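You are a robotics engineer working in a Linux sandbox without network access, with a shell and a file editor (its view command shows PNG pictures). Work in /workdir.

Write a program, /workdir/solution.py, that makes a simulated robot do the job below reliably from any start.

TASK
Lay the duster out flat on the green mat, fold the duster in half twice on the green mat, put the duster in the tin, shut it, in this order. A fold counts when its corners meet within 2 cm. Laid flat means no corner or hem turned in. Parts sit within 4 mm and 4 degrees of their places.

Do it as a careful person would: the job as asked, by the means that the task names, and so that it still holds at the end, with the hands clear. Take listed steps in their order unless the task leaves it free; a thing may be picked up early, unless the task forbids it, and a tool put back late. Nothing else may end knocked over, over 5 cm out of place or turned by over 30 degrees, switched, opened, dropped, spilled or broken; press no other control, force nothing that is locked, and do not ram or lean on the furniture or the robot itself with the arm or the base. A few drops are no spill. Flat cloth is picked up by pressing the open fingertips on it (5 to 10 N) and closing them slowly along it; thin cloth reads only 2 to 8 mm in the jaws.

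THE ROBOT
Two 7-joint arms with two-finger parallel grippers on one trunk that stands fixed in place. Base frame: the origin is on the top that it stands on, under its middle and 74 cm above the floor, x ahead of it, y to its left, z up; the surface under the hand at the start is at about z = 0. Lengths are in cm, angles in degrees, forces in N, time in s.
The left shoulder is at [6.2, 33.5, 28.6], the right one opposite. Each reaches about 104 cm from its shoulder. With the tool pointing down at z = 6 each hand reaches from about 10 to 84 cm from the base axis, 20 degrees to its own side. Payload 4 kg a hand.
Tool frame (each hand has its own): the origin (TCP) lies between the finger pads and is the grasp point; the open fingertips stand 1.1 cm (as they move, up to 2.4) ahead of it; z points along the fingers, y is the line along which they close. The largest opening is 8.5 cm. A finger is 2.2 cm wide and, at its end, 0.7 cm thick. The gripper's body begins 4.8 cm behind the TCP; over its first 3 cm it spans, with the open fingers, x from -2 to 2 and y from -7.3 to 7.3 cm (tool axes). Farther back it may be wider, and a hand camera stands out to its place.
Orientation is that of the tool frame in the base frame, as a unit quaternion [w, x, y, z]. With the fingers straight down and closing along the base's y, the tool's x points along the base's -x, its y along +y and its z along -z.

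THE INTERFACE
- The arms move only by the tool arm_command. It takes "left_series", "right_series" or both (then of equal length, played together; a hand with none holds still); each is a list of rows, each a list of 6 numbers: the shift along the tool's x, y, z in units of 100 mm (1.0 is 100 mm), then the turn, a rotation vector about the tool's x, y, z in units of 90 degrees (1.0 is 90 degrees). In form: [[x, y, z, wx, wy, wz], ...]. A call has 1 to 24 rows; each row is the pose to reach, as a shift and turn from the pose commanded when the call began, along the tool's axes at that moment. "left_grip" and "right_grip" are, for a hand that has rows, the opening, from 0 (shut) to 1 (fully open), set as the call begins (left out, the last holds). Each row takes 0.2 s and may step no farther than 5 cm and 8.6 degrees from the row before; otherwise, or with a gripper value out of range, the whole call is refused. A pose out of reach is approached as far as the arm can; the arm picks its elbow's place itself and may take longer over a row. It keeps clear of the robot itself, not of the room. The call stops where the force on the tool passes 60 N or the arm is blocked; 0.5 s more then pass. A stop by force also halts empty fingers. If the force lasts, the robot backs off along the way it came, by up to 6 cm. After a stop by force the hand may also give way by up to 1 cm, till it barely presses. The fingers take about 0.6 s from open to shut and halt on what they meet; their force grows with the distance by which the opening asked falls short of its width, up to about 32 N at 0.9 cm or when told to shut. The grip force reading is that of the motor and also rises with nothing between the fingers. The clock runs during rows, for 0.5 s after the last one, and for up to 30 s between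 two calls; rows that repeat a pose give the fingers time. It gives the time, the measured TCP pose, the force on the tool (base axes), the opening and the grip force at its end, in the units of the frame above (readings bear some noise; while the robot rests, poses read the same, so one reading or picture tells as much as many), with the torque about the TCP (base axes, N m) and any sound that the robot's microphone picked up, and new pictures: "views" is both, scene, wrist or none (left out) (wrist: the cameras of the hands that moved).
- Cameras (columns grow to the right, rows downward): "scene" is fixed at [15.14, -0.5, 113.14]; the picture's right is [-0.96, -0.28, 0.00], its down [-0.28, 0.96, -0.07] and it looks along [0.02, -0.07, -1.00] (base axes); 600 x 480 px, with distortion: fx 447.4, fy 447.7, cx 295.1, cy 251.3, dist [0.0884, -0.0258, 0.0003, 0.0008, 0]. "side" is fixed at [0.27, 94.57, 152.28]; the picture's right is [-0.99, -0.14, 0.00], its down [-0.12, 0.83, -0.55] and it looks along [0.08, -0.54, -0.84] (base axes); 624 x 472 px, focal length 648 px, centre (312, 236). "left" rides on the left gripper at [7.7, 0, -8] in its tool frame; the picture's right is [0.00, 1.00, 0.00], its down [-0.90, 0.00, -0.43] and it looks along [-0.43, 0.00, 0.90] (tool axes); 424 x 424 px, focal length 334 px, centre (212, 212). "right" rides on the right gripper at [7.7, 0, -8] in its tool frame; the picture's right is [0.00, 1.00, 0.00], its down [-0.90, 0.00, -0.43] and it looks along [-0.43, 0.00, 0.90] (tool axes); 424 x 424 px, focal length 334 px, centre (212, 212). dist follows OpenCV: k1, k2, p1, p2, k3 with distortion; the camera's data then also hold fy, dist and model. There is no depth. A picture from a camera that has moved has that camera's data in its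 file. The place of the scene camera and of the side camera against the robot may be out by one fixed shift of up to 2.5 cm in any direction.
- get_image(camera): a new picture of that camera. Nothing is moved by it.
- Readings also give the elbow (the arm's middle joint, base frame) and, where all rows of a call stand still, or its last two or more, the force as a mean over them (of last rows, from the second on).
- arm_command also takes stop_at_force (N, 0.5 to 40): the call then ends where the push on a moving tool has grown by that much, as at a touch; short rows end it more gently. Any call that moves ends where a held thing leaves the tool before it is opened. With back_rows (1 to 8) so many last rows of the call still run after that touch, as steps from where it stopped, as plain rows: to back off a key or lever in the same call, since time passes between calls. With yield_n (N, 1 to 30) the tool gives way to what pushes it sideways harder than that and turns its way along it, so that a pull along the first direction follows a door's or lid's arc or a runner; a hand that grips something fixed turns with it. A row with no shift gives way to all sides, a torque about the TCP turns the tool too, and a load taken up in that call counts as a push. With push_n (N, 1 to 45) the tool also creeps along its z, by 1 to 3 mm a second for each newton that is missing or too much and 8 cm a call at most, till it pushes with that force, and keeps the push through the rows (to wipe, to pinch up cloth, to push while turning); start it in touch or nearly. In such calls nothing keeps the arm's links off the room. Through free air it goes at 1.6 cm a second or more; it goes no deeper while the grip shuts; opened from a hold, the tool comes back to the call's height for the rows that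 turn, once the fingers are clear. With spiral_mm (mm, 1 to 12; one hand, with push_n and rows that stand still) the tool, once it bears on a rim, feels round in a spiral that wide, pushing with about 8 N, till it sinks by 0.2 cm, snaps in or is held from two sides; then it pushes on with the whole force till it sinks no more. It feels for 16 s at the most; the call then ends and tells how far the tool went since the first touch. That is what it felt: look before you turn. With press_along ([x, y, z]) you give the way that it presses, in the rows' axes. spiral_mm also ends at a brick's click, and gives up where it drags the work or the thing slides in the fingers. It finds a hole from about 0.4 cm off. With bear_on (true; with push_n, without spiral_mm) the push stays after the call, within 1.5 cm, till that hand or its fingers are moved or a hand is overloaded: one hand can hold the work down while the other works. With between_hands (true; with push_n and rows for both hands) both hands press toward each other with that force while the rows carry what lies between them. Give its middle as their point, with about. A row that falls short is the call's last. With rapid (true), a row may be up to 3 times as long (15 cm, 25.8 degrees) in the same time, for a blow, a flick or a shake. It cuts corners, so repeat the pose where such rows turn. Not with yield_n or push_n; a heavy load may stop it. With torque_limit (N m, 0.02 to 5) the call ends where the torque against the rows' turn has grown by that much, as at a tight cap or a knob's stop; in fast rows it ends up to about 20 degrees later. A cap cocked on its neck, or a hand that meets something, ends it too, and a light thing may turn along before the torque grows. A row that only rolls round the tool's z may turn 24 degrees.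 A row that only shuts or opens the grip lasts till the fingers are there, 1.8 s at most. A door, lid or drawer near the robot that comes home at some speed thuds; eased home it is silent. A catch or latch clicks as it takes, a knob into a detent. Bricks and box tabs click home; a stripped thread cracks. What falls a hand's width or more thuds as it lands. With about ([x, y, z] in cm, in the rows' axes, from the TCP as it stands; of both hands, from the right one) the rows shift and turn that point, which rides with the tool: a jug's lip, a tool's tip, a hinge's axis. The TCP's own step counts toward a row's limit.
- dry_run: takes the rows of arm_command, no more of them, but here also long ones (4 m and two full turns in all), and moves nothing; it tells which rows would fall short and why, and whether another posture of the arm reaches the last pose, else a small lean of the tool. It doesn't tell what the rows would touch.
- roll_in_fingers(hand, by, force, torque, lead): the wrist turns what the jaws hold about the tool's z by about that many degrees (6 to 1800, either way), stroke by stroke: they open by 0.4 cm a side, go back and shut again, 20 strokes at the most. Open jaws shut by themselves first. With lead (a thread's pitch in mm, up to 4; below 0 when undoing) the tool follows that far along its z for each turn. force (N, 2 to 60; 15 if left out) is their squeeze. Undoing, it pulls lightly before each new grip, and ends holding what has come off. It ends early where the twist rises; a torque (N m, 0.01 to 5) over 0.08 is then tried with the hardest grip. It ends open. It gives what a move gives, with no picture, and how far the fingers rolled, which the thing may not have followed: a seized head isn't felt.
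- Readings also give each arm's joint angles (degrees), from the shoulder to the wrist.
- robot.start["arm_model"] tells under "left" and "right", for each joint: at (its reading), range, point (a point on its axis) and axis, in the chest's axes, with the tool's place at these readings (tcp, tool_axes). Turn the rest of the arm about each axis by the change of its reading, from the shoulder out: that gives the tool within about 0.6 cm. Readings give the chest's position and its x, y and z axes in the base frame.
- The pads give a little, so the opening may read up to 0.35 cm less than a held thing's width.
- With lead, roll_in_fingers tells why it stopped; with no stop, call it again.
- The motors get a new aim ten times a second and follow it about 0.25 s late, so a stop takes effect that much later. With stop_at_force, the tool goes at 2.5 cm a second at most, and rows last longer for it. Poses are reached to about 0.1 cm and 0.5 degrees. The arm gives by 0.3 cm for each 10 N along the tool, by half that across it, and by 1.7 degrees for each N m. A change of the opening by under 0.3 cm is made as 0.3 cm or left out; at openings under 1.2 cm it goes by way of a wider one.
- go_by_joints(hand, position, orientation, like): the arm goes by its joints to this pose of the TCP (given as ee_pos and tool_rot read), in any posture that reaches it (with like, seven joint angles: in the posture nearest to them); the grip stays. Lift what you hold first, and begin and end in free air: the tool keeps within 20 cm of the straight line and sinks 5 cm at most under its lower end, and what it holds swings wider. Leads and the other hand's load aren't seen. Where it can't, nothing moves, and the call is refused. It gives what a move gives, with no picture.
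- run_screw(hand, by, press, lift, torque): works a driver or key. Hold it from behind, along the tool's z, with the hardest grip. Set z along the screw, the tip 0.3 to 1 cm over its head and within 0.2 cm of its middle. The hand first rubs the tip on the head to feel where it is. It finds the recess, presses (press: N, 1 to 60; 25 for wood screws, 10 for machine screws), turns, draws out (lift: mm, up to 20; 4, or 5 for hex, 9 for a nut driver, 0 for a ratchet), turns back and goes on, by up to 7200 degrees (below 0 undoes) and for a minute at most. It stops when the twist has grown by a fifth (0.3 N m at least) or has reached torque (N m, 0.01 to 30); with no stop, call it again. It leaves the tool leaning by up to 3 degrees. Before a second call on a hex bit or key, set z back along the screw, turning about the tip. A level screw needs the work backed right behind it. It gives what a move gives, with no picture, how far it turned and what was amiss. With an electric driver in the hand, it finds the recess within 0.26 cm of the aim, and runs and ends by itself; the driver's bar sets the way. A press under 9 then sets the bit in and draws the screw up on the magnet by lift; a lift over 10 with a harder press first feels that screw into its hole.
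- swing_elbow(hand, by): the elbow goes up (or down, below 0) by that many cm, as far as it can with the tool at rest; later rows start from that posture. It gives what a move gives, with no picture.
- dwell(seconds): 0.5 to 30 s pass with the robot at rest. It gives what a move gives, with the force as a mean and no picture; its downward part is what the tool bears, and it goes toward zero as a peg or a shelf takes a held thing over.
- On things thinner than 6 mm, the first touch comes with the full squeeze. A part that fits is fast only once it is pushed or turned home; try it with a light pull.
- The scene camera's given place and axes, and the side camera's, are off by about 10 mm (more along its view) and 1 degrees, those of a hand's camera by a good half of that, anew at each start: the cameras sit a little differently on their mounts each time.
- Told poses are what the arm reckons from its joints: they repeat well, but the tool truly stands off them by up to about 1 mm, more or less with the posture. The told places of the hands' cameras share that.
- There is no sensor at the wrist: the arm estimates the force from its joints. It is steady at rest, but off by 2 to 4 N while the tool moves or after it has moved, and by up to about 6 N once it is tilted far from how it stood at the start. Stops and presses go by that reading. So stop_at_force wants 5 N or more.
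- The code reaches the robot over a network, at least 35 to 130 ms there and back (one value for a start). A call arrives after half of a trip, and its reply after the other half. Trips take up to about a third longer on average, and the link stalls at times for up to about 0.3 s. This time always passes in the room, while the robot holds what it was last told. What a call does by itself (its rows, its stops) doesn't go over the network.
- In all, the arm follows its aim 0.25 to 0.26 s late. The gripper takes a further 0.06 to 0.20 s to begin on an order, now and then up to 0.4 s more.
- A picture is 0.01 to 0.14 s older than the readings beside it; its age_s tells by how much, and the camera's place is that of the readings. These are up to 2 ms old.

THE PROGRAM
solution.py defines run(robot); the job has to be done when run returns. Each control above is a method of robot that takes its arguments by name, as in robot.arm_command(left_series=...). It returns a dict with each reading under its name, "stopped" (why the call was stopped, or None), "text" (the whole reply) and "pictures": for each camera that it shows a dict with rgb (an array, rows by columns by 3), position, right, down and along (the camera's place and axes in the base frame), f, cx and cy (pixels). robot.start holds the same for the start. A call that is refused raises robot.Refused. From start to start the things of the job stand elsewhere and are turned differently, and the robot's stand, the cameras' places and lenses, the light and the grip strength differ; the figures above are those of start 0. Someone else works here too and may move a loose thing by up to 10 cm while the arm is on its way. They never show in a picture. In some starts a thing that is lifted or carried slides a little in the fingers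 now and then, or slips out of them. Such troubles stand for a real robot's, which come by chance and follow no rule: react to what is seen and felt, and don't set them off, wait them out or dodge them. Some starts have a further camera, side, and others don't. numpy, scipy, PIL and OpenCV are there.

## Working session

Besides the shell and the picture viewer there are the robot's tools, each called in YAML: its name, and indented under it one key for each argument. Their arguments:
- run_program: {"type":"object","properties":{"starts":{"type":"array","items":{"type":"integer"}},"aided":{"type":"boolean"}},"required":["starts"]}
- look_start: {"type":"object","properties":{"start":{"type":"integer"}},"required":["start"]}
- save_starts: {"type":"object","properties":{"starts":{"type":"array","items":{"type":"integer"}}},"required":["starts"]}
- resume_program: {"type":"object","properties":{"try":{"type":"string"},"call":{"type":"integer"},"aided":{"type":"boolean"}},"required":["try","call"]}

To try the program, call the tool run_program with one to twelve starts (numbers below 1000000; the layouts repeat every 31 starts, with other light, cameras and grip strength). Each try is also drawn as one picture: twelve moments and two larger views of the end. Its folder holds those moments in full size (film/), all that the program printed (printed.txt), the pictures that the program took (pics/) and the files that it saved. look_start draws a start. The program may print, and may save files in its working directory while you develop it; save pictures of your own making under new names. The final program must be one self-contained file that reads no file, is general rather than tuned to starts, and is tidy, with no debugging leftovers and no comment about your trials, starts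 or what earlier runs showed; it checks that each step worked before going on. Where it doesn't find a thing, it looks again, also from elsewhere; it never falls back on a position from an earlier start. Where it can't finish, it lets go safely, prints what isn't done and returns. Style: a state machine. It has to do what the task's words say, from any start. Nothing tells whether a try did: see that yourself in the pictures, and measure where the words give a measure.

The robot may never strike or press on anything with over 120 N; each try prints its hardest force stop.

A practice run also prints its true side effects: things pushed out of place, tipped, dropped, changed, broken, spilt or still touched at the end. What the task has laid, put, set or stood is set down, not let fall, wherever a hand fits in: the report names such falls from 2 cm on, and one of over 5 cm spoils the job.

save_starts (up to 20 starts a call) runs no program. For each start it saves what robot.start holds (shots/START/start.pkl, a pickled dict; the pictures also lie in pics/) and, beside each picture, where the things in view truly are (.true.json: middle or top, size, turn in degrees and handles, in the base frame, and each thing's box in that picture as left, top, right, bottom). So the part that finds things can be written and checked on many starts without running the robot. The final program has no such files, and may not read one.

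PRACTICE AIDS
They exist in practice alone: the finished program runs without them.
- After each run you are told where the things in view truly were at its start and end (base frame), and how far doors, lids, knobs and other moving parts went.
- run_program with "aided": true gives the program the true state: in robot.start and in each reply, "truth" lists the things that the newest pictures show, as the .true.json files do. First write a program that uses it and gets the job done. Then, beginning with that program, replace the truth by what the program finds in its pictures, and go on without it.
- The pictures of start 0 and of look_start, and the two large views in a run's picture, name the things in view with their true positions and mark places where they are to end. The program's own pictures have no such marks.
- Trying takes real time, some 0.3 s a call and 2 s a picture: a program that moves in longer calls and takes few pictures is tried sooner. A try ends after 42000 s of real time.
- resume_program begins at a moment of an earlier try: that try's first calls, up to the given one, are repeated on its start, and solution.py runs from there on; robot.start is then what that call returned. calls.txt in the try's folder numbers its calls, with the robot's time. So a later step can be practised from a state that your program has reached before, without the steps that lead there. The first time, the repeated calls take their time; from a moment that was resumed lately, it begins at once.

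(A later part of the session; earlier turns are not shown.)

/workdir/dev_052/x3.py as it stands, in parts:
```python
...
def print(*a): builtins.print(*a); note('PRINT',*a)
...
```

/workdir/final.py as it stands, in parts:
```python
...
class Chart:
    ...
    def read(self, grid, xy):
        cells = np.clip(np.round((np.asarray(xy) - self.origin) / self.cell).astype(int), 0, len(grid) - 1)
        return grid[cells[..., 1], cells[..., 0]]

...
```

```bash
cd /workdir; grep -n "def pinch" -B22 -A32 dev/arms.py; ls runs | tail -30 | tr '\n' ' '
```

```text
117-        x, y, z, w = Rot.from_matrix(rot[0]).as_quat()
118-        self.reading = self.robot.go_by_joints(hand=hand, position=place[0].tolist(),
119-                                               orientation=[float(w), float(x), float(y), float(z)],
120-                                               like=angles.tolist())
121-
122-    def touch(self, hand, p, force=5):
123-        """Lowers a hand toward pose p till it meets something; False if it meets nothing."""
124-        return not self.move({hand: p}, step=0.5, stop_at_force=force)
125-
126-    def press(self, hand, poses, push, **options):
127-        """Runs rows of poses with the hand pushing straight down."""
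128-        return self.play({hand: np.array(poses)}, push_n=float(np.clip(push, 2, 40)),
129-                         press_along=(-self.tcp(hand)[1][2]).tolist(), **options)
130-
131-    def bear_on(self, hand, p, opening, push):
132-        """Sets the fingertips on what lies at pose p; gives the force reading that stands for no push."""
133-        self.move({hand: [p + 4 * UP, p + UP]}, step=2.5, grip={hand: opening})
134-        zero = np.clip(self.force(hand)[2], -1, 4)
135-        self.touch(hand, p - 1.6 * UP)
136-        self.press(hand, [self.where(hand)] * 2, zero + push)
137-        return zero
138-
139:    def pinch(self, hand, p, opening, push, inward=None):
140-        """Presses the open fingertips down at pose p and closes them along what they stand on.
141-
142-        If inward is given, the finger on that side pins the layers and the other pushes their edges up to it.
143-        """
144-        def close(width, force, shift):
145-            self.press(hand, [self.where(hand) + pose(shift, 0, 0)] * 3, zero + force, grip={hand: width})
146-
147-        zero, across, stages = self.bear_on(hand, p, opening, push), np.zeros(2), 1
148-        if inward is not None:
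149-            across, stages = unit(inward), round((opening - 1.4) / 0.7)
150-        for width in np.linspace(opening, 1.4, stages + 1)[1:]:
151-            close(width, push, across * (opening - 1.4) / stages / 2)
152-        close(0.5, 4, 0.3 * across)
153-        close(0, 3, 0.15 * unit(p[3]))
154-        self.hold([hand], 1)
155-        self.move({hand: self.where(hand) + 0.6 * UP})
156-        return self.holds(hand)
157-
158-    def glide(self, routes, fixed_end=True, step=3.5, **options):
159-        """Moves along routes with the hands leaned as they need; a way without room is refused."""
160-        rows = self.trace(self.steer(routes, fixed_end, step), 4.4, 7.9)
161-        if self.margin(rows)[2:].min(initial=np.inf) < -1.0:
162-            raise Trouble("there is no room for the arms")
163-        return self.play(rows, **options)
164-
165-    def strain(self, hand, poses):
166-        """Whether the elbow would come near a wall along poses, and whether the arm would leave its usual posture."""
167-        angles, elbows = foresee(hand, self.angles(hand), poses)
168-        _, lift, roll, _, _, wrist, _ = angles[-1]
169-        return (min(box.gap(elbows).min() for box in self.boxes) < ELBOW_ROOM,
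170-                abs(roll) > np.clip(25 + 1.5 * lift, 25, 70) or wrist < 0 or (abs(angles) > JOINT_LIMITS - 2).any())
171-
052_start1047 052_start1048 052_start1053 fake_start0 fake_start1 fake_start10 fake_start11 fake_start12 fake_start13 fake_start14 fake_start19 fake_start2 fake_start20 fake_start22 fake_start23 fake_start24 fake_start26 fake_start3 fake_start35 fake_start4 fake_start434 fake_start436 fake_start437 fake_start438 fake_start447 fake_start5 fake_start6 fake_start7 fake_start8 fake_start9 
```

```bash
cd /workdir; python3 t62.py 046 047 048 049 050 051 | grep -v "^$" | cut -c1-150 | awk '$3=="folds" || $3=="k_tin"' | head -130
```

```text
046 192 folds 2.0 along [ 0.4  1.9  0.7] lat [-0.2  0.2  0.0] z [ 1.9  1.0  1.3  0.3] 
046 254 folds 1.8 along [-1.2  0.3 -0.4] lat [-1.1 -0.1 -0.3] z [ 0.8  0.8  0.6  0.6] 
047 314 folds 1.2 along [-0.9  0.2 -0.1] lat [-0.4  0.0  0.1] z [ 0.7  0.6  0.5  0.3] 
047 314 k_tin 2.0 along [-1.4  0.4  0.0] lat [-0.2  0.7  0.0] z [ 1.0  0.8  0.7  0.5]  S0
047 319 folds 1.3 along [-0.7  0.2  0.0] lat [-0.8 -1.1 -0.2] z [ 1.0  0.5  0.4  0.3] 
047 321 folds 2.4 along [-1.4  0.3 -0.6] lat [-1.9 -1.0 -0.8] z [ 0.3  0.6  0.4  0.3] 
047 323 folds 2.2 along [-1.2 -0.5 -0.2] lat [-1.8 -1.0  0.0] z [ 0.4  0.6  0.5  0.3] 
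047 326 folds 2.8 along [-0.8  0.1 -0.1] lat [-1.0  1.6  0.1] z [ 1.0  0.5  0.8  0.3] 
047 334 folds 1.5 along [-0.4  0.9 -0.5] lat [-1.0 -0.7 -0.1] z [ 0.3  0.5  0.4  0.3] 
047 335 folds 2.3 along [-1.3 -0.7 -0.1] lat [-1.8 -1.5  0.1] z [ 0.9  0.3  0.5  0.4] 
047 337 folds 5.1 along [-1.8 -4.6 -0.4] lat [-0.9  1.6 -0.1] z [ 1.1  1.7  0.9  0.3] 
047 338 folds 2.0 along [-1.1 -0.1 -0.1] lat [-1.0  0.4  0.0] z [ 1.7  0.7  0.5  0.3] 
047 339 folds 1.3 along [-0.6  0.5 -0.4] lat [ 0.0  0.1  0.0] z [ 1.5  0.9  0.5  0.3] 
047 339 k_tin 4.8 along [-3.6  0.7  0.1] lat [-2.2  0.0  0.0] z [ 0.5  0.9  0.7  0.5]  S0
047 340 folds 2.0 along [-1.2  0.0 -0.2] lat [-1.6 -0.8  0.0] z [ 0.7  1.0  0.5  0.3] 
048 341 folds 1.2 along [ 0.3  0.9 -0.2] lat [ 0.5  0.3 -0.1] z [ 1.4  0.7  0.7  0.6] 
048 341 k_tin 2.4 along [-1.9 -0.5 -0.9] lat [-1.4 -1.2 -1.8] z [ 1.5  1.0  0.7  1.1]  S0
048 341 k_tin 2.4 along [-1.9 -0.5 -0.9] lat [-1.4 -1.1 -1.8] z [ 1.5  1.0  0.7  1.1] 
048 341 k_tin 2.4 along [-1.9 -0.5 -0.9] lat [-1.4 -1.1 -1.8] z [ 1.5  1.0  0.7  1.1] 
048 341 k_tin 2.4 along [-1.9 -0.5 -0.9] lat [-1.4 -1.1 -1.8] z [ 1.5  1.0  0.7  1.1] 
048 342 folds 4.9 along [ 2.2  3.6 -0.3] lat [ 1.5  2.6 -0.3] z [ 0.3  0.3  1.1  0.9] 
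048 343 folds 0.8 along [-0.6  0.1 -0.4] lat [-0.2  0.1  0.0] z [ 0.7  0.8  0.5  0.3] 
048 343 k_tin 2.2 along [-2.1 -0.6  0.0] lat [-0.4  0.5 -0.3] z [ 0.9  1.0  0.8  0.6]  S0
048 344 folds 0.9 along [ 0.4  0.7 -0.2] lat [ 0.2  0.0  0.1] z [ 0.9  0.7  0.5  0.3] 
048 344 k_tin 3.5 along [-3.0 -0.4 -1.2] lat [-1.6 -0.3 -1.5] z [ 1.3  1.2  0.8  0.5]  S0
048 347 folds 2.2 along [ 1.4  2.0  1.2] lat [-1.0 -1.0 -1.4] z [ 0.9  0.7  0.7  0.5] 
048 347 k_tin 3.2 along [ 2.1  2.7  0.3] lat [-0.4 -0.4 -2.4] z [ 0.8  0.5  1.3  0.7]  S0
048 348 folds 1.2 along [-1.0 -0.2 -0.5] lat [-0.2  0.7  0.1] z [ 0.7  0.7  0.5  0.3] 
048 348 k_tin 1.3 along [-1.1  0.2 -0.2] lat [ 0.4  0.8 -0.1] z [ 1.0  0.8  0.7  0.5]  S0
048 350 folds 4.0 along [ 1.9  2.7 -0.1] lat [ 3.4  2.7  0.0] z [ 0.6  0.3  0.9  0.7] 
048 353 folds 1.9 along [ 0.4  1.3 -0.2] lat [ 1.3  1.2  0.1] z [ 0.8  0.3  0.6  0.4] 
048 356 folds 4.6 along [ 0.2  1.6 -2.0] lat [ 2.2  2.6 -0.2] z [ 1.0  0.3  0.3  0.8] 
048 363 folds 1.5 along [-0.9 -0.1 -0.5] lat [ 0.3 -0.3  0.0] z [ 1.7  0.8  0.6  0.5] 
048 363 k_tin 1.5 along [-0.5  0.4  0.1] lat [ 0.9  0.5 -0.1] z [ 1.8  1.0  0.9  0.7]  S0
048 363 k_tin 1.5 along [-0.5  0.4  0.1] lat [ 0.9  0.5 -0.1] z [ 1.8  1.0  0.9  0.7] 
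048 363 k_tin 1.5 along [-0.6  0.4  0.1] lat [ 0.8  0.4 -0.1] z [ 1.8  1.0  0.9  0.7] 
048 363 k_tin 1.5 along [-0.6  0.4  0.1] lat [ 0.7  0.4 -0.2] z [ 1.8  1.0  0.9  0.7] 
048 364 folds 1.0 along [ 0.0  0.6 -0.3] lat [-0.3 -0.2  0.1] z [ 1.1  0.8  0.5  0.3] 
048 364 k_tin 3.3 along [-1.9 -1.0 -2.3] lat [-1.3 -1.1 -2.4] z [ 0.9  0.8  0.5  0.5]  S0
048 368 folds 0.9 along [-0.7  0.0 -0.3] lat [ 0.0 -0.2  0.0] z [ 0.9  0.8  0.5  0.3] 
048 368 k_tin 2.3 along [-2.2 -0.8 -0.9] lat [-0.0  0.8 -0.6] z [ 1.4  1.6  1.2  0.7]  S0
048 368 k_tin 2.3 along [-2.2 -0.8 -0.9] lat [-0.0  0.8 -0.6] z [ 1.4  1.6  1.2  0.7] 
048 368 k_tin 2.3 along [-2.2 -0.8 -0.9] lat [-0.0  0.8 -0.6] z [ 1.4  1.6  1.2  0.7] 
049 377 folds 1.0 along [-0.8  0.1 -0.3] lat [-0.3  0.1 -0.1] z [ 0.7  0.6  0.5  0.3] 
049 378 folds 1.7 along [ 0.0  0.8  0.1] lat [-0.9 -1.1 -1.3] z [ 2.0  2.2  1.7  1.2] 
049 380 folds 1.3 along [-0.7 -0.1 -0.4] lat [ 0.3  0.1  0.2] z [ 1.4  1.4  0.8  0.4] 
049 386 folds 4.0 along [-0.5 -0.6  0.1] lat [-3.2 -3.9 -0.1] z [ 1.4  1.0  0.5  0.3] 
049 389 folds 0.9 along [-0.1  0.3 -0.3] lat [ 0.1 -0.4  0.0] z [ 1.2  0.8  0.5  0.3] 
049 390 folds 1.3 along [-0.1  0.6 -0.3] lat [-0.2  0.0  0.0] z [ 1.6  0.7  0.5  0.3] 
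049 391 folds 1.3 along [-0.3  0.2 -0.4] lat [ 0.3  0.2 -0.1] z [ 1.5  0.5  0.4  0.3] 
049 392 folds 1.9 along [-0.8  0.7 -0.3] lat [-0.3  0.8 -0.2] z [ 1.8  1.4  0.4  0.3] 
049 393 folds 1.1 along [-0.5  0.2 -0.3] lat [ 0.2  0.1  0.1] z [ 1.5  1.2  0.6  0.5] 
049 398 folds 1.1 along [-0.6  0.1 -0.2] lat [ 0.0  0.0  0.0] z [ 1.2  1.0  0.8  0.3] 
050 406 folds 1.3 along [-0.7 -0.3 -0.1] lat [ 0.3  0.5 -0.1] z [ 1.3  1.2  0.7  0.3] 
050 406 k_tin 18.1 along [-0.3  6.7  8.3] lat [  2.1  15.5   8.3] z [ 1.8  7.3  4.7  0.7] 
050 407 folds 1.2 along [-0.1  0.8 -0.3] lat [ 0.6  0.6  0.1] z [ 1.3  0.8  0.5  0.3] 
050 407 k_tin 2.6 along [-1.5  0.9  0.4] lat [ 0.1  0.9  0.0] z [ 1.3  1.1  0.7  0.5] 
050 407 k_tin 2.5 along [-1.4  0.9  0.4] lat [ 0.1  0.9  0.1] z [ 1.3  1.2  0.8  0.5]  E 5.0 3.0 lag[2.20 0.02]
050 407 k_tin 2.7 along [-0.7 -0.0  0.0] lat [ 0.1  1.1  0.3] z [ 1.8  3.0  1.8  0.5]  E 5.0 3.0 lag[2.30 0.00]
050 407 k_tin 3.0 along [-0.3  0.0  0.0] lat [-0.1  0.9  0.1] z [ 2.1  3.4  2.0  0.5]  E 5.0 3.0 lag[1.50 -0.02]
050 408 folds 1.3 along [-0.6  0.0 -0.2] lat [-0.1 -0.3  0.1] z [ 1.4  0.6  0.5  0.3] 
050 408 k_tin 3.4 along [-2.6 -1.2  0.2] lat [-1.9 -1.3  0.1] z [ 1.5  1.0  0.9  0.6] 
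050 408 k_tin 2.7 along [-1.2  0.0  0.0] lat [-2.1 -1.3  0.2] z [ 1.5  1.7  2.4  0.6]  E 5.0 0.6 lag[2.60 0.05]
050 408 k_tin 2.8 along [-0.8 -0.0 -0.1] lat [-2.3 -1.5  0.2] z [ 1.7  2.0  2.7  0.5]  E 5.0 0.6 lag[1.30 -0.02]
050 410 folds 0.8 along [-0.4  0.0 -0.4] lat [ 0.0  0.6 -0.1] z [ 0.6  0.6  0.5  0.3] 
050 410 k_tin 2.5 along [-2.2 -0.3 -1.8] lat [-0.9  0.2 -1.8] z [ 0.9  0.9  0.8  0.6] 
050 410 k_tin 2.6 along [-1.2 -0.0 -0.9] lat [-1.1  0.3 -1.9] z [ 1.6  2.7  1.6  0.5]  E 5.0 3.0 lag[2.20 0.12]
050 410 k_tin 3.0 along [-0.0 -0.0 -0.0] lat [-1.0  0.1 -1.8] z [ 2.3  3.5  1.8  0.5]  E 5.0 3.0 lag[1.60 -0.02]
050 411 folds 4.0 along [-1.6  0.9 -1.5] lat [ 0.0  2.8 -0.2] z [ 1.9  0.6  1.7  0.6] 
050 412 folds 0.9 along [-0.2  0.6 -0.3] lat [ 0.1  0.1  0.0] z [ 1.1  0.6  0.5  0.3] 
050 412 k_tin 3.3 along [-2.0  0.9  0.3] lat [-0.8  0.7 -0.0] z [ 0.9  1.0  0.7  0.5] 
050 412 k_tin 2.9 along [-1.8  0.2  0.2] lat [-1.1  0.6 -0.1] z [ 0.9  2.1  0.7  0.6]  E 3.0 0.6 lag[2.50 0.10]
050 412 k_tin 2.9 along [-1.2  0.0  0.0] lat [-1.3  0.6  0.0] z [ 1.2  3.0  1.8  0.7]  E 3.0 0.6 lag[1.80 -0.05]
050 412 k_tin 3.1 along [-0.3 -0.0 -0.0] lat [-1.0  1.0  0.2] z [ 1.7  3.5  2.1  0.6]  E 3.0 0.6 lag[1.60 0.08]
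050 413 folds 1.6 along [-0.8 -0.1 -0.4] lat [-0.1 -0.1  0.0] z [ 1.7  0.7  0.5  0.3] 
050 413 k_tin 3.8 along [-3.5 -2.4  0.1] lat [-1.3 -0.8  0.1] z [ 1.7  1.0  1.6  0.7] 
050 413 k_tin 3.2 along [-0.6  0.0  0.1] lat [-3.1 -2.6 -1.3] z [ 2.3  2.4  4.5  2.4]  E 5.0 3.0 lag[3.60 0.02]
050 413 k_tin 3.7 along [-0.9 -0.4 -1.5] lat [-3.6 -2.8 -1.6] z [ 4.3  4.6  6.1  4.2]  E 5.0 3.0 lag[2.60 -0.05]
050 413 k_tin 3.6 along [-0.3 -0.2 -1.2] lat [-3.2 -2.6 -1.5] z [ 1.5  2.0  1.2  3.0]  E 5.0 3.0 lag[1.70 -0.10]
050 414 folds 0.9 along [-0.4  0.0 -0.5] lat [-0.2  0.0  0.0] z [ 1.1  1.0  0.5  0.3] 
050 414 k_tin 4.4 along [-3.4 -3.2 -3.3] lat [-2.8 -2.5 -2.4] z [ 1.2  1.1  0.8  1.0] 
050 415 folds 1.0 along [-0.8  0.1 -0.4] lat [-0.1  0.0  0.0] z [ 0.9  0.6  0.5  0.3] 
050 415 k_tin 15.2 along [-4.8  2.6  4.0] lat [-2.9  9.9  4.3] z [ 0.5  4.3  0.3  1.8] 
050 416 folds 1.5 along [-0.2  0.5 -0.4] lat [-0.2 -0.4  0.0] z [ 1.8  0.6  0.5  0.3] 
050 416 k_tin 2.4 along [-1.9 -0.2  0.1] lat [-0.7 -0.1 -0.0] z [ 1.9  1.3  0.9  0.6] 
050 416 k_tin 2.3 along [-1.8 -0.2  0.2] lat [-0.8 -0.3 -0.0] z [ 1.6  1.2  0.9  0.6]  E 5.0 3.0 lag[1.50 0.02]
050 416 k_tin 2.1 along [-1.5  0.1  0.0] lat [-0.7 -0.1  0.0] z [ 1.8  1.7  0.7  0.5]  E 5.0 3.0 lag[1.50 0.02]
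050 416 k_tin 2.6 along [-0.8 -0.0 -0.0] lat [-1.4 -0.6 -0.6] z [ 2.3  3.0  0.6  0.5]  E 5.0 3.0 lag[1.50 0.00]
050 417 folds 1.4 along [-0.7  0.1 -0.3] lat [-0.4 -0.2  0.0] z [ 1.4  0.6  0.4  0.3] 
050 417 k_tin 19.1 along [-2.0 13.6 10.5] lat [ 5.5 -4.9 -5.6] z [ 3.0  6.2  0.1  0.9] 
050 421 folds 1.9 along [-0.1  0.8 -0.3] lat [ 0.9  0.5  0.0] z [ 2.0  0.6  0.5  0.3] 
050 421 k_tin 2.8 along [-2.1 -0.7  0.1] lat [-0.2 -0.1 -0.0] z [ 2.3  1.0  1.0  0.5] 
050 421 k_tin 2.7 along [-1.9 -0.5  0.0] lat [-0.2 -0.2  0.1] z [ 2.4  1.3  1.5  0.5]  E 3.0 0.6 lag[1.90 -0.02]
050 421 k_tin 2.4 along [-1.4 -0.2  0.0] lat [-0.2 -0.1  0.2] z [ 2.4  1.9  2.0  0.5]  E 3.0 0.6 lag[1.60 0.00]
050 421 k_tin 2.3 along [-1.0 -0.2  0.0] lat [-0.2 -0.2  0.1] z [ 2.6  1.9  2.0  0.5]  E 3.0 0.6 lag[1.20 -0.02]
051 437 folds 7.3 along [ 6.6  7.0 -0.3] lat [ 0.2  0.6 -0.1] z [ 1.0  0.4  0.5  0.3] 
051 437 folds 24.6 along [-22.4   2.1  -2.1] lat [ 5.4  3.5 -0.1] z [ 2.2  1.7  1.1  0.5] 
051 438 folds 1.4 along [-0.5  0.6 -0.4] lat [ 0.1 -0.1  0.2] z [ 1.4  0.6  0.5  0.3] 
051 438 k_tin 5.8 along [-4.5 -3.2 -4.8] lat [-3.0 -2.7 -3.3] z [ 1.2  0.6  0.5  0.7]  S1
051 439 folds 0.8 along [-0.5  0.3 -0.2] lat [ 0.2  0.2  0.0] z [ 0.8  0.6  0.5  0.3] 
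051 439 k_tin 1.4 along [-1.2  0.1  0.0] lat [ 0.0  0.4  0.0] z [ 0.9  0.8  0.7  0.5]  S2
051 442 folds 1.0 along [-0.7 -0.3 -0.4] lat [-0.3 -0.1  0.0] z [ 0.9  0.6  0.5  0.3] 
051 442 k_tin 1.7 along [-1.5 -0.1 -0.3] lat [-0.8 -0.3 -0.2] z [ 1.0  1.0  0.7  0.6]  S0
051 442 folds 1.3 along [-0.2  0.1 -0.2] lat [ 0.3  0.1  0.2] z [ 1.8  1.4  0.7  0.6] 
051 445 folds 1.0 along [-0.9 -0.2 -0.4] lat [-0.2 -0.1  0.0] z [ 1.0  0.9  0.7  0.5] 
051 447 folds 2.6 along [-0.6  0.3 -0.4] lat [ 0.2  0.0  0.1] z [ 2.8  1.1  0.9  0.3] 
051 447 k_tin 8.8 along [ 7.1  7.8  6.0] lat [-4.3 -4.1 -5.8] z [ 0.7  0.5  0.5  0.5]  S0
051 451 folds 1.4 along [-0.4  0.3 -0.2] lat [ 0.1 -0.1 -0.1] z [ 1.6  0.7  0.5  0.3] 
051 452 folds 1.7 along [-0.8  0.2 -0.2] lat [-0.4  0.1  0.0] z [ 1.8  0.6  0.5  0.3] 
051 458 folds 0.8 along [-0.5  0.0 -0.4] lat [-0.1 -0.2  0.2] z [ 0.9  0.5  0.5  0.3] 
051 458 k_tin 1.1 along [-0.9  0.0 -0.3] lat [ 0.3  0.4 -0.3] z [ 1.2  0.9  0.8  0.6]  S0
051 459 folds 0.8 along [-0.3  0.3 -0.4] lat [-0.3 -0.3 -0.1] z [ 1.0  0.6  0.4  0.3] 
051 462 folds 0.9 along [-0.2  0.3 -0.2] lat [ 0.4  0.1  0.0] z [ 1.1  0.6  0.5  0.3] 
051 462 k_tin 1.3 along [-0.9  0.3 -0.1] lat [ 0.5  0.7 -0.1] z [ 1.1  0.8  0.7  0.5]  S2
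051 462 folds 4.0 along [-0.4  1.7 -1.8] lat [ 1.1  1.6 -0.1] z [ 1.6  0.7  1.4  0.7] 
```

```bash
cd /workdir; for d in runs/04[89]_start* runs/05[012]_start*; do python3 - "$d" <<'E'
import sys,re
d=sys.argv[1]
try: L=open(d+'/log.txt').read()
except: sys.exit()
S=re.findall(r'STATE (\w+) after call \d+ t ([\d.]+)',L)
f=[t for s,t in S if s=='fold_once']
seq=''.join({'drag':'D','lay':'L','smooth':'s','place':'P','rub_out':'r','start_over':'|','trail_out':'!'}.get(m,'') for m in re.findall(r'>> (\w+)',L))
print(d[5:8],d[14:],f[:2] or 'NONE '+S[-1][1],seq)
E
done
```

```text
048 341 ['276.1'] DLrP
048 342 ['316.6'] DLrrP|LLs
048 343 ['252.0'] DLP
048 344 ['278.7'] DLPs
048 347 ['309.4'] DLrrP
048 348 ['259.7'] DLP
048 350 ['266.5'] DLP|LLL
048 353 ['251.5'] DLP|LLssPs
048 356 ['443.5'] DLsssssrrPsP|LL
048 363 ['289.4'] DLrP
048 364 ['340.0'] DLLP
048 368 ['252.9'] DLP
049 372 ['331.6'] DLrrP
049 377 ['240.5'] DLP
049 378 ['263.7'] DLrP
049 380 ['243.5'] DLP
049 382 ['299.0'] DLrrP
049 386 ['247.7'] DLP|L
049 389 ['248.3'] DLP
049 390 ['244.3'] DLP
049 391 ['239.6'] DLP
049 392 ['294.8'] DsssrPsP
049 393 ['241.1'] DLP
049 398 ['234.2'] DLP
050 406 ['300.5'] DLrrP|DLLLsssL
050 407 ['224.9'] DLP
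050 408 ['247.1'] DLP
050 410 ['275.9'] DLPr
050 411 ['454.5'] DLrrsLrrPP|LLLL
050 412 ['306.9'] DLrPr
050 413 ['247.8'] DLP
050 414 ['239.2'] DLP
050 415 ['252.6'] DLPP|DLLL
050 416 ['228.3'] DLP
050 417 ['227.9'] DLP|DLLsssrsLss
050 421 ['254.5'] DLP
051 437 ['265.0', '696.0'] DLrP|DLLrPrP|DL
051 438 ['231.4', '868.5'] DLP|DLLLLLP
051 439 ['227.4'] DLP|DLLLLsssrP
051 442 ['244.1', '699.8'] DLP|DLLrP
051 443 NONE 695.6 DLrPr
051 445 ['225.2'] DLs
051 447 ['234.3'] DLP|DLLLsrrrPsP
051 451 ['248.8'] DLP
051 452 ['238.8'] DLP|DLLLLLsr
051 458 ['244.7', '924.8'] DLP|DLLLsLsLsP
051 459 ['255.0'] DLP
051 462 ['284.4', '745.8'] DLPr|DLLPP|D
052 1023 ['255.9'] DLrP
052 1027 ['288.6'] D!DLP
052 1028 ['266.3'] DLrP
052 1032 ['343.6'] DLrrrrP
052 1033 ['231.6'] DLP
052 1037 ['232.6'] DLP
052 1038 NONE 1445.4 DLLLsLLLLsssssLsssLsrrrPsL!LsrrLL
052 1042 ['273.1'] DLPsr!
052 1043 ['257.6'] DLP
052 1047 ['259.3'] DLrP
052 1048 ['281.6'] D!DLP
052 1053 ['227.5'] DLP
```

```bash
cd /workdir; cat ld.py off.py show.py | head -70; grep -E "^STATE|^>> (drag|lay|smooth|place|rub_out|tug)|== flaws|PRINT" runs/052_start1038/log.txt | cut -c1-170 | grep -v "^>> tug" | head -120
```

```text
import pickle,cv2,glob,numpy as np
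def ld(run,n):
    d=pickle.load(open(f'/workdir/runs/{run}/r{n:03d}.pkl','rb'))
    for p in d['pictures'].values(): p['rgb']=cv2.imdecode(p['rgb'],1)
    return d
import glob,re,sys,time
from ld import *
exec(''.join(open(f'/workdir/dev/{n}.py').read() for n in ('core','sight','cloth','arms','eyes')))
class R0: pass
def nums(run): return sorted(int(f[-7:-4]) for f in glob.glob(f'/workdir/runs/{run}/r*.pkl'))
def replay(run,fixes=None,only=None):
    r=R0(); r.start=ld(run,0); a=Arms(r); e=Eyes(r,a); out={}
    if fixes: e.fixes.update(fixes)
    if r.start['time']>1:
        import pickle; e.gains=pickle.load(open(f'/workdir/cal{run.split("start")[1]}.pkl','rb'))[0]
    for n in nums(run)[1:]:
        if only and n not in only: continue
        d=ld(run,n)
        if 'left_ee_pos' in d: a.reading=d
        for c,p in d['pictures'].items():
            s=Sight(p,e.gains[c],e.fixes[c],e.hiding(c),a.width(c) if c in HANDS else None); s.rgb=p['rgb']; s.cam=c; s.truth={t['name']:t for t in d.get('truth',[])}; s.n=n
            out[n,c]=s
    return out,{t['name']:t for t in r.start.get('truth',[])}
def calib(run):
    S,T=replay(run); L=list(S.values())
    ch=Chart([L[2],L[5]],'green',(15,15),40,0.4).keep_largest(1.5); m0=bounding(ch.rim,0.2)
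    mat,fx=calibrate([(s.cam,s) for s in L[1:8]],m0)
    for s in L[1:]: s.correct(fx[s.cam])
    return L,T
def topdown(s,ch,z=0.3):
    at=s.pixels(np.dstack([ch.xy,np.full(ch.xy.shape[:2],z)])).astype(np.float32)
    return cv2.remap(s.rgb[:,:,::-1],at,None,cv2.INTER_CUBIC)
def px(ch,p): return tuple(int(v) for v in np.round((np.asarray(p)[:2]-ch.origin)/ch.cell))
def show(ims,cols):
    ims=[np.ascontiguousarray(i) for i in ims]
    while len(ims)%cols: ims.append(0*ims[0])
    cv2.imwrite('/workdir/m.png',np.vstack([np.hstack(ims[i:i+cols]) for i in range(0,len(ims),cols)]))
def upright(im): return np.ascontiguousarray(im.transpose(1,0,2)[::-1,::-1])
def draw(s,o,c=None,label='',size=530):
    im=upright(topdown(s,o)); k=size/len(im); im=cv2.resize(im,(size,size),interpolation=cv2.INTER_CUBIC)
    P=lambda p:tuple(int(v) for v in (size-(np.asarray(p)[:2]-o.origin)/o.cell*k-k/2)[::-1])
    for p,op in zip(o.rim[::3],o.open[::3]): cv2.circle(im,P(p),0,(255,0,0) if op else (0,0,255),-1)
    if c is not None:
        for i,p in enumerate(c): cv2.circle(im,P(p),2,(255,255,255),-1);cv2.putText(im,str(i),P(p),0,.45,(255,255,255),1)
    for t in o.tips:
        cv2.line(im,P(t.place),P(t.place+2*unit(t.inward)),(0,0,255),1); cv2.putText(im,f'{t.quality:.2f}',P(t.place-1.5*unit(t.inward)),0,.4,(0,0,200),1)
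    cv2.putText(im,label,(3,14),0,.5,(0,0,255),1)
    return im
import pickle, json, numpy as np, cv2, sys
def load(s): return pickle.load(open(f'shots/{s}/start.pkl','rb'))
for g in range(3):
    ims=[]
    for s in range(g*12,g*12+12):
        d=load(s); im=d['pictures']['scene']['rgb'][:,:,::-1].copy()
        im=cv2.resize(im,(500,400)); cv2.putText(im,str(s),(5,25),0,1,(0,0,255),2); ims.append(im)
    cv2.imwrite(f'm{g}.png',np.vstack([np.hstack(ims[i*4:i*4+4]) for i in range(3)]))
for s in range(40):
    d=load(s); t=json.load(open(f'shots/{s}/pics/000_scene.true.json'))['things']
    p=d['pictures']['scene']
    print(s,list(d['pictures']),p['position'],p['rgb'].shape,p['f'], d['arm_model']['left']['point'][0],d['arm_model']['right']['point'][0],d['chest position'])
    for x in t:
        print('    ',{k:v for k,v in x.items() if k not in('box','corners','tilt','foot_top_z')})
STATE find_things after call 0 t 0.0
STATE make_room after call 26 t 71.2
STATE make_room after call 35 t 88.8
STATE make_room after call 44 t 103.8
STATE make_room after call 53 t 118.1
STATE spread after call 55 t 120.5
== flaws [[Tip([12.1, -4.9] 227 q0.00) Tip([3.8, -11.5] 317 q0.00) Tip([1.5, -22.0] 407 q0.00) Tip([14.9, -23.7] 497 q0.00)]] -> [22.55 3.67]
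>> drag [. 0]
STATE spread after call 75 t 165.4
== flaws [[Tip([34.2, 31.2] 235 q0.00) Tip([23.1, 24.9] 325 q0.00) Tip([19.9, 9.4] 415 q0.00) Tip([39.7, 9.7] 505 q0.99)]] -> [16.58 2.98]
>> lay [. Pair(c0.7 along-13 {left:Tip([39.7, 9.7] 142 q0.98) right:Tip([17.9, 14.8] -7 q0.19)} {left:[34.7, 10.3, 0.3, 6.8, -2.0, -0.2] right:[20.9, 14.4, 0.4, 178.9, -4
STATE spread after call 111 t 247.6
== flaws [[Tip([33.6, 29.5] 223 q0.94) Tip([7.5, 24.5] 313 q0.00) Tip([12.4, 4.0] 403 q0.00) Tip([29.3, 3.6] 493 q0.00)]] -> [8.93 3.11]
>> lay [. Pair(c3.5 along11 {left:Tip([33.6, 29.5] -132 q0.93) right:Tip([6.2, 24.2] -37 q0.90)} {left:[28.8, 28.0, 0.4, -6.8, 4.0, -0.5] right:[11.2, 23.7, 0.6, -2.1, 14
STATE spread after call 147 t 325.8
== flaws [[Tip([33.3, 28.5] 216 q1.01) Tip([8.2, 25.6] 306 q0.00) Tip([10.4, 6.8] 396 q0.00) Tip([27.4, 3.1] 486 q0.00)]] -> [9.53 3.31]
>> lay [. Pair(c4.8 along7 {left:Tip([33.3, 28.5] -134 q1.00) right:Tip([6.6, 25.4] -40 q0.96)} {left:[28.4, 27.2, 0.4, 0.9, 4.0, 0.1] right:[11.6, 24.7, 0.6, -4.5, 14.0,
STATE spread after call 183 t 396.4
== flaws [[Tip([33.9, 27.2] 228 q1.00) Tip([6.8, 22.8] 318 q0.41) Tip([8.0, -1.2] 408 q0.93) Tip([32.8, 2.9] 498 q0.00)]] -> [6.40 2.56]
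>> smooth [. R([20.97, 12.79] 2.8 [27.8, 27.8] t0.0) [Tip([33.9, 27.2] 228 q1.00) Tip([6.8, 22.8] 318 q0.41) Tip([8.0, -1.2] 408 q0.93) Tip([32.8, 2.9] 498 q0.00)] 0]
STATE spread after call 193 t 420.2
== flaws [[Tip([29.7, 26.7] 222 q0.00) Tip([4.0, 27.4] 312 q0.00) Tip([1.2, 3.9] 402 q0.00) Tip([26.3, 5.9] 492 q0.00)]] -> [8.15 2.44]
>> lay [. Pair(c3.9 along4 {left:Tip([28.9, 7.7] 149 q0.06) right:Tip([2.8, 5.9] 38 q0.00)} {left:[26.3, 9.2, 0.4, 3.9, 4.0, 0.3] right:[5.1, 7.7, 0.7, 27.9, 17.7, 9.4]})
STATE spread after call 241 t 509.7
== flaws [[Tip([31.2, 29.4] 250 q0.00) Tip([6.2, 23.5] 340 q0.61) Tip([18.2, 1.4] 430 q0.39) Tip([41.8, 12.6] 520 q0.93)]] -> [8.24 2.20]
>> lay [. Pair(c0.1 along25 {left:Tip([41.8, 12.6] 160 q0.92) right:Tip([18.2, 1.4] 89 q0.38)} {left:[36.9, 11.6, 0.3, 25.3, -1.8, -0.9] right:[20.9, 5.6, 0.3, 224.0, 1.4
STATE spread after call 276 t 586.0
== flaws [[Tip([32.2, 31.5] 238 q1.00) Tip([5.8, 24.2] 328 q0.68) Tip([11.9, -1.9] 418 q0.97) Tip([34.9, 7.6] 508 q0.00)]] -> [5.60 3.15]
>> lay [. Pair(c0.7 along92 {left:Tip([32.2, 31.5] -119 q0.99) right:Tip([33.3, 3.6] 138 q0.07)} {left:[32.5, 26.5, 0.3, 106.3, 0.6, -1.9] right:[31.0, 5.6, 0.3, 104.1, -
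STATE spread after call 309 t 659.7
== flaws [[Tip([32.8, 29.8] 225 q0.01) Tip([11.5, 25.9] 315 q0.00) Tip([7.3, 2.3] 405 q0.91) Tip([33.8, 3.4] 495 q0.15)]] -> [7.44 2.91]
>> lay [. Pair(c1.4 along5 {left:Tip([35.3, 4.8] 160 q0.14) right:Tip([7.3, 2.3] 45 q0.90)} {left:[32.5, 5.8, 0.4, 5.1, 4.0, 0.4] right:[12.2, 3.5, 0.6, -0.2, 14.0, -0.0]
STATE spread after call 346 t 738.2
== flaws [[Tip([32.3, 29.1] 244 q0.55) Tip([5.1, 22.6] 334 q0.96) Tip([15.2, 0.7] 424 q0.00) Tip([40.2, 5.8] 514 q0.87)]] -> [6.00 2.90]
>> smooth [. R([22.86, 14.12] 19.1 [27.8, 27.8] t0.0) [Tip([32.3, 29.1] 244 q0.55) Tip([5.1, 22.6] 334 q0.96) Tip([15.2, 0.7] 424 q0.00) Tip([40.2, 5.8] 514 q0.87)] 0]
STATE spread after call 359 t 763.7
== flaws [[Tip([35.1, 35.4] 249 q0.60) Tip([8.5, 26.5] 339 q0.96) Tip([19.9, 5.7] 429 q0.00) Tip([44.6, 12.8] 519 q0.84)]] -> [5.78 2.71]
>> smooth [. R([26.75, 19.7] 23.9 [27.8, 27.8] t0.0) [Tip([35.1, 35.4] 249 q0.60) Tip([8.5, 26.5] 339 q0.96) Tip([19.9, 5.7] 429 q0.00) Tip([44.6, 12.8] 519 q0.84)] 0]
STATE spread after call 368 t 781.4
== flaws [[Tip([36.9, 41.9] 254 q0.66) Tip([11.3, 30.4] 344 q0.90) Tip([26.2, 10.8] 434 q0.00) Tip([48.6, 20.4] 524 q0.83)]] -> [6.20 2.42]
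>> smooth [. R([30.28, 25.31] 29.5 [27.8, 27.8] t0.0) [Tip([36.9, 41.9] 254 q0.66) Tip([11.3, 30.4] 344 q0.90) Tip([26.2, 10.8] 434 q0.00) Tip([48.6, 20.4] 524 q0.83)] 1]
STATE spread after call 378 t 800.5
== flaws [[Tip([37.0, 36.2] 252 q0.50) Tip([11.0, 26.6] 342 q0.96) Tip([23.9, 3.9] 432 q0.17) Tip([47.3, 14.1] 522 q0.87)]] -> [4.24 2.43]
>> smooth [. R([29.43, 20.55] 27.0 [27.8, 27.8] t0.0) [Tip([37.0, 36.2] 252 q0.50) Tip([11.0, 26.6] 342 q0.96) Tip([23.9, 3.9] 432 q0.17) Tip([47.3, 14.1] 522 q0.87)] 0]
STATE spread after call 387 t 817.9
== flaws [[Tip([38.1, 41.7] 255 q0.67) Tip([12.8, 29.6] 345 q0.95) Tip([27.1, 8.5] 435 q0.12) Tip([50.0, 20.2] 525 q0.88)]] -> [4.17 2.24]
>> smooth [. R([31.51, 25.34] 29.9 [27.8, 27.8] t0.0) [Tip([38.1, 41.7] 255 q0.67) Tip([12.8, 29.6] 345 q0.95) Tip([27.1, 8.5] 435 q0.12) Tip([50.0, 20.2] 525 q0.88)] 1]
STATE spread after call 397 t 836.2
== flaws [[Tip([37.1, 29.3] 247 q0.61) Tip([11.3, 19.4] 337 q0.99) Tip([22.9, -1.7] 427 q0.27) Tip([46.4, 6.9] 517 q0.93)]] -> [5.00 2.80]
>> lay [. Pair(c0.6 along21 {left:Tip([37.1, 29.3] -123 q0.60) right:Tip([11.3, 19.4] -16 q0.98)} {left:[32.5, 27.2, 0.4, 11.6, 3.9, 0.8] right:[16.1, 20.8, 0.3, 29.3, 1.
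STATE spread after call 431 t 909.5
== flaws [[Tip([31.5, 30.6] 255 q0.00) Tip([7.4, 21.4] 345 q1.01) Tip([20.7, -0.4] 435 q0.34) Tip([44.3, 11.4] 525 q0.81)]] -> [6.27 2.21]
>> smooth [. R([26.06, 16.42] 30.4 [27.8, 27.8] t0.0) [Tip([31.5, 30.6] 255 q0.00) Tip([7.4, 21.4] 345 q1.01) Tip([20.7, -0.4] 435 q0.34) Tip([44.3, 11.4] 525 q0.81)] 0]
STATE spread after call 441 t 933.4
== flaws [[Tip([31.7, 25.3] 252 q0.45) Tip([5.9, 14.2] 342 q0.99) Tip([18.5, -7.8] 432 q0.53) Tip([42.5, 3.2] 522 q0.77)]] -> [3.51 2.01]
>> smooth [. R([24.4, 9.15] 27.4 [27.8, 27.8] t0.0) [Tip([31.7, 25.3] 252 q0.45) Tip([5.9, 14.2] 342 q0.99) Tip([18.5, -7.8] 432 q0.53) Tip([42.5, 3.2] 522 q0.77)] 0]
STATE spread after call 451 t 949.8
== flaws [[Tip([31.4, 28.4] 254 q0.27) Tip([7.3, 15.7] 344 q0.98) Tip([20.1, -5.2] 434 q0.42) Tip([43.9, 6.3] 524 q0.79)]] -> [3.64 1.42]
>> smooth [. R([25.55, 11.67] 28.9 [27.8, 27.8] t0.0) [Tip([31.4, 28.4] 254 q0.27) Tip([7.3, 15.7] 344 q0.98) Tip([20.1, -5.2] 434 q0.42) Tip([43.9, 6.3] 524 q0.79)] 1]
STATE spread after call 460 t 964.5
== flaws [[Tip([31.4, 23.2] 252 q0.40) Tip([5.8, 12.1] 342 q0.94) Tip([18.7, -10.0] 432 q0.33) Tip([42.5, 1.0] 522 q0.80)]] -> [3.54 1.82]
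>> lay [. Pair(c0.1 along25 {left:Tip([42.5, 1.0] 164 q0.79) right:Tip([18.7, -10.0] 44 q0.32)} {left:[37.6, -0.4, 0.3, 29.1, -1.7, -1.0] right:[23.6, -8.9, 0.3, -0.8, 2.
STATE spread after call 494 t 1024.3
== flaws [[Tip([29.1, 32.0] 237 q0.98) Tip([6.4, 25.7] 327 q0.00) Tip([7.1, 2.0] 417 q1.01) Tip([34.2, 5.1] 507 q0.60)]] -> [4.52 1.37]
>> smooth [. R([18.45, 15.6] 12.1 [27.8, 27.8] t0.0) [Tip([29.1, 32.0] 237 q0.98) Tip([6.4, 25.7] 327 q0.00) Tip([7.1, 2.0] 417 q1.01) Tip([34.2, 5.1] 507 q0.60)] 0]
STATE spread after call 505 t 1049.2
== flaws [[Tip([33.5, 29.7] 236 q0.81) Tip([8.6, 24.5] 326 q0.50) Tip([10.4, -1.0] 416 q0.59) Tip([37.8, 2.7] 506 q0.81)]] -> [2.67 1.11]
>> rub_out [. Tip([8.6, 24.5] 326 q0.50) [5.8, 24.9] False]
STATE spread after call 524 t 1086.3
== flaws [[Tip([31.7, 30.4] 236 q0.98) Tip([5.9, 24.0] 326 q0.57) Tip([9.8, -0.7] 416 q0.99) Tip([36.6, 3.5] 506 q0.89)]] -> [2.20 1.55]
>> rub_out [. Tip([5.9, 24.0] 326 q0.57) [4.4, 25.3] True]
STATE spread after call 542 t 1116.3
== flaws [[Tip([30.6, 31.1] 236 q0.99) Tip([5.0, 24.1] 326 q0.37) Tip([9.7, -1.1] 416 q0.92) Tip([36.3, 4.2] 506 q0.82)]] -> [2.07 1.54]
>> rub_out [. Tip([5.0, 24.1] 326 q0.37) [4.2, 26.0] False]
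STATE spread after call 560 t 1149.0
== flaws [[Tip([29.2, 31.8] 238 q0.98) Tip([3.6, 24.5] 328 q0.58) Tip([8.5, -0.7] 418 q0.98) Tip([35.2, 5.3] 508 q0.59)]] -> [2.08 1.31]
>> place [. R([19.02, 15.43] 13.2 [27.8, 27.8] t0.0) [Tip([29.2, 31.8] 238 q0.98) Tip([3.6, 24.5] 328 q0.58) Tip([8.5, -0.7] 418 q0.98) Tip([35.2, 5.3] 508 q0.59)]]
STATE spread after call 569 t 1167.0
== flaws [[Tip([12.1, 33.4] 261 q0.00) Tip([-5.5, 18.7] 351 q0.00) Tip([6.0, -4.9] 441 q0.00) Tip([27.9, 10.8] 531 q0.93)]] -> [4.86 1.49]
>> smooth [. R([9.05, 14.51] 36.2 [27.8, 27.8] t0.0) [Tip([12.1, 33.4] 261 q0.00) Tip([-5.5, 18.7] 351 q0.00) Tip([6.0, -4.9] 441 q0.00) Tip([27.9, 10.8] 531 q0.93)] 0]
STATE spread after call 582 t 1191.5
== flaws [[Tip([16.9, 32.8] 262 q0.96) Tip([-3.4, 15.8] 352 q0.66) Tip([9.5, 3.2] 442 q0.00) Tip([32.9, 10.1] 532 q0.80)]] -> [8.57 2.46]
>> lay [. Pair(c6.4 along16 {left:Tip([32.9, 10.1] 159 q0.79) right:Tip([6.3, 2.5] 58 q0.97)} {left:[27.9, 9.2, 0.3, 34.4, -1.7, -1.1] right:[10.8, 4.7, 0.7, 22.7, 18.4, 
PRINT spread: the left hand does not get through
STATE spread after call 601 t 1225.9
== flaws [[Tip([17.0, 32.6] 262 q0.90) Tip([-3.3, 15.7] 352 q0.67) Tip([8.0, 1.4] 442 q0.00) Tip([33.0, 9.9] 532 q0.86)]] -> [6.63 1.19]
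>> lay [. Pair(c8.4 along125 {left:Tip([17.0, 32.6] -101 q0.89) right:Tip([33.0, 9.9] 159 q0.85)} {left:[18.7, 27.9, 0.8, -46.1, 18.0, -18.7] right:[29.9, 13.9, 0.4, 104.
STATE spread after call 636 t 1299.9
== flaws [[Tip([31.1, 30.7] 236 q0.61) Tip([7.1, 24.7] 326 q0.00) Tip([9.5, -0.9] 416 q0.99) Tip([34.8, 4.8] 506 q0.90)]] -> [4.99 1.24]
>> smooth [. R([20.04, 14.74] 11.0 [27.8, 27.8] t0.0) [Tip([31.1, 30.7] 236 q0.61) Tip([7.1, 24.7] 326 q0.00) Tip([9.5, -0.9] 416 q0.99) Tip([34.8, 4.8] 506 q0.90)] 0]
STATE spread after call 649 t 1329.0
== flaws [[Tip([36.7, 26.8] 237 q0.84) Tip([10.5, 22.7] 327 q0.67) Tip([15.1, -4.1] 417 q1.00) Tip([39.7, 1.0] 507 q1.01)]] -> [2.72 1.15]
>> rub_out [. Tip([39.7, 1.0] 507 q1.01) [42.1, 1.5] False]
STATE spread after call 667 t 1358.1
== flaws [[Tip([37.7, 26.3] 238 q0.93) Tip([11.6, 22.0] 328 q0.82) Tip([16.5, -4.7] 418 q1.01) Tip([41.2, 0.9] 508 q0.92)]] -> [2.69 1.03]
>> rub_out [. Tip([37.7, 26.3] 238 q0.93) [37.1, 28.3] False]
STATE spread after call 685 t 1387.6
== flaws [[Tip([38.3, 29.7] 236 q0.92) Tip([13.8, 23.5] 326 q0.68) Tip([18.7, -3.0] 416 q1.01) Tip([43.2, 4.5] 506 q0.94)]] -> [4.03 1.12]
>> lay [. Pair(c0.1 along17 {left:Tip([43.2, 4.5] 122 q0.93) right:Tip([18.7, -3.0] 62 q1.00)} {left:[38.7, 6.7, 0.3, -12.9, -1.9, 0.4] right:[23.1, -0.4, 0.3, 17.3, 1.9,
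STATE spread after call 717 t 1445.4
== flaws [[Tip([30.8, 28.8] 246 q0.00) Tip([8.3, 24.3] 336 q0.85) Tip([19.5, -1.4] 426 q0.91) Tip([39.6, 9.7] 516 q0.00)]] -> [6.79 1.42]
>> lay [. Pair(c8.7 along114 {left:Tip([8.3, 24.3] -27 q0.84) right:Tip([19.5, -1.4] 81 q0.90)} {left:[10.9, 20.0, 0.7, -72.3, 6.1, -19.1] right:[17.6, 3.2, 0.3, 125.6, -
PRINT ENOUGH
```

```bash
cd /workdir; cat st.py | head -30; A=22,14,24 python3 st.py 265 7 052_start1038
```

```text
# st.py SIZE COLS run[:from-to] ...: top-down picture at each find_duster, labelled with what followed
from off import *
import pickle,os
size,cols=int(sys.argv[1]),int(sys.argv[2]); cx,cy,reach=map(float,os.environ.get('A','20,14,27').split(',')); ims=[]
for run in sys.argv[3:]:
    lo,hi=0,9999
    if ':' in run: run,r=run.split(':'); lo,hi=map(int,r.split('-'))
    st=pickle.load(open(sorted(glob.glob(f'runs/{run}/state*.pk'))[-1],'rb')); items=[]; n=0; pics=[]; last=None
    for l in open(f'runs/{run}/log.txt'):
        m=re.match(r'(\d+) \w+ t=',l)
        if m:
            n=int(m[1])
            if "'wrist'" in l: pics.append(n)
        if l.startswith('STATE'): pics=[]
        if l.startswith('== find_duster'): last=[pics[-1],[],re.search(r'Outline\((a\S+)',l)[1]]; items.append(last)
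        if last and re.match(r'>> (drag|lay|tug|\w+)|STATE (fold|check|stow|put)|PRINT',l) and l.split()[1] not in('take','trail','stretch','release','let_go','move_tin'): last[1].append(l.split()[1][:8] if l[0]!='P' else '!')
    for n,acts,area in items:
        if not lo<=n<=hi: continue
        d=ld(run,n); r=R0(); r.start=d; a=Arms(r); c=[k for k in d['pictures'] if k in HANDS][0]; p=d['pictures'][c]
        s=Sight(p,st['gains'][c],st['fixes'][c],((),()),a.width(c)); s.rgb=p['rgb']; t={t['name']:t for t in d.get('truth',[])}.get('duster')
        o=Outline([s],(cx,cy) if not t or t['centre'][1]>-8 else t['centre'][:2],reach); o.rim=o.rim[:0]
        ims.append(draw(s,o,t and np.array(t['own_corners']),f"{run[9:]}.{n} {t and t['lies_open']} {area} {' '.join(acts)}",size))
    if os.environ.get('R'):
        while len(ims)%cols: ims.append(0*ims[0])
show(ims,cols)
```

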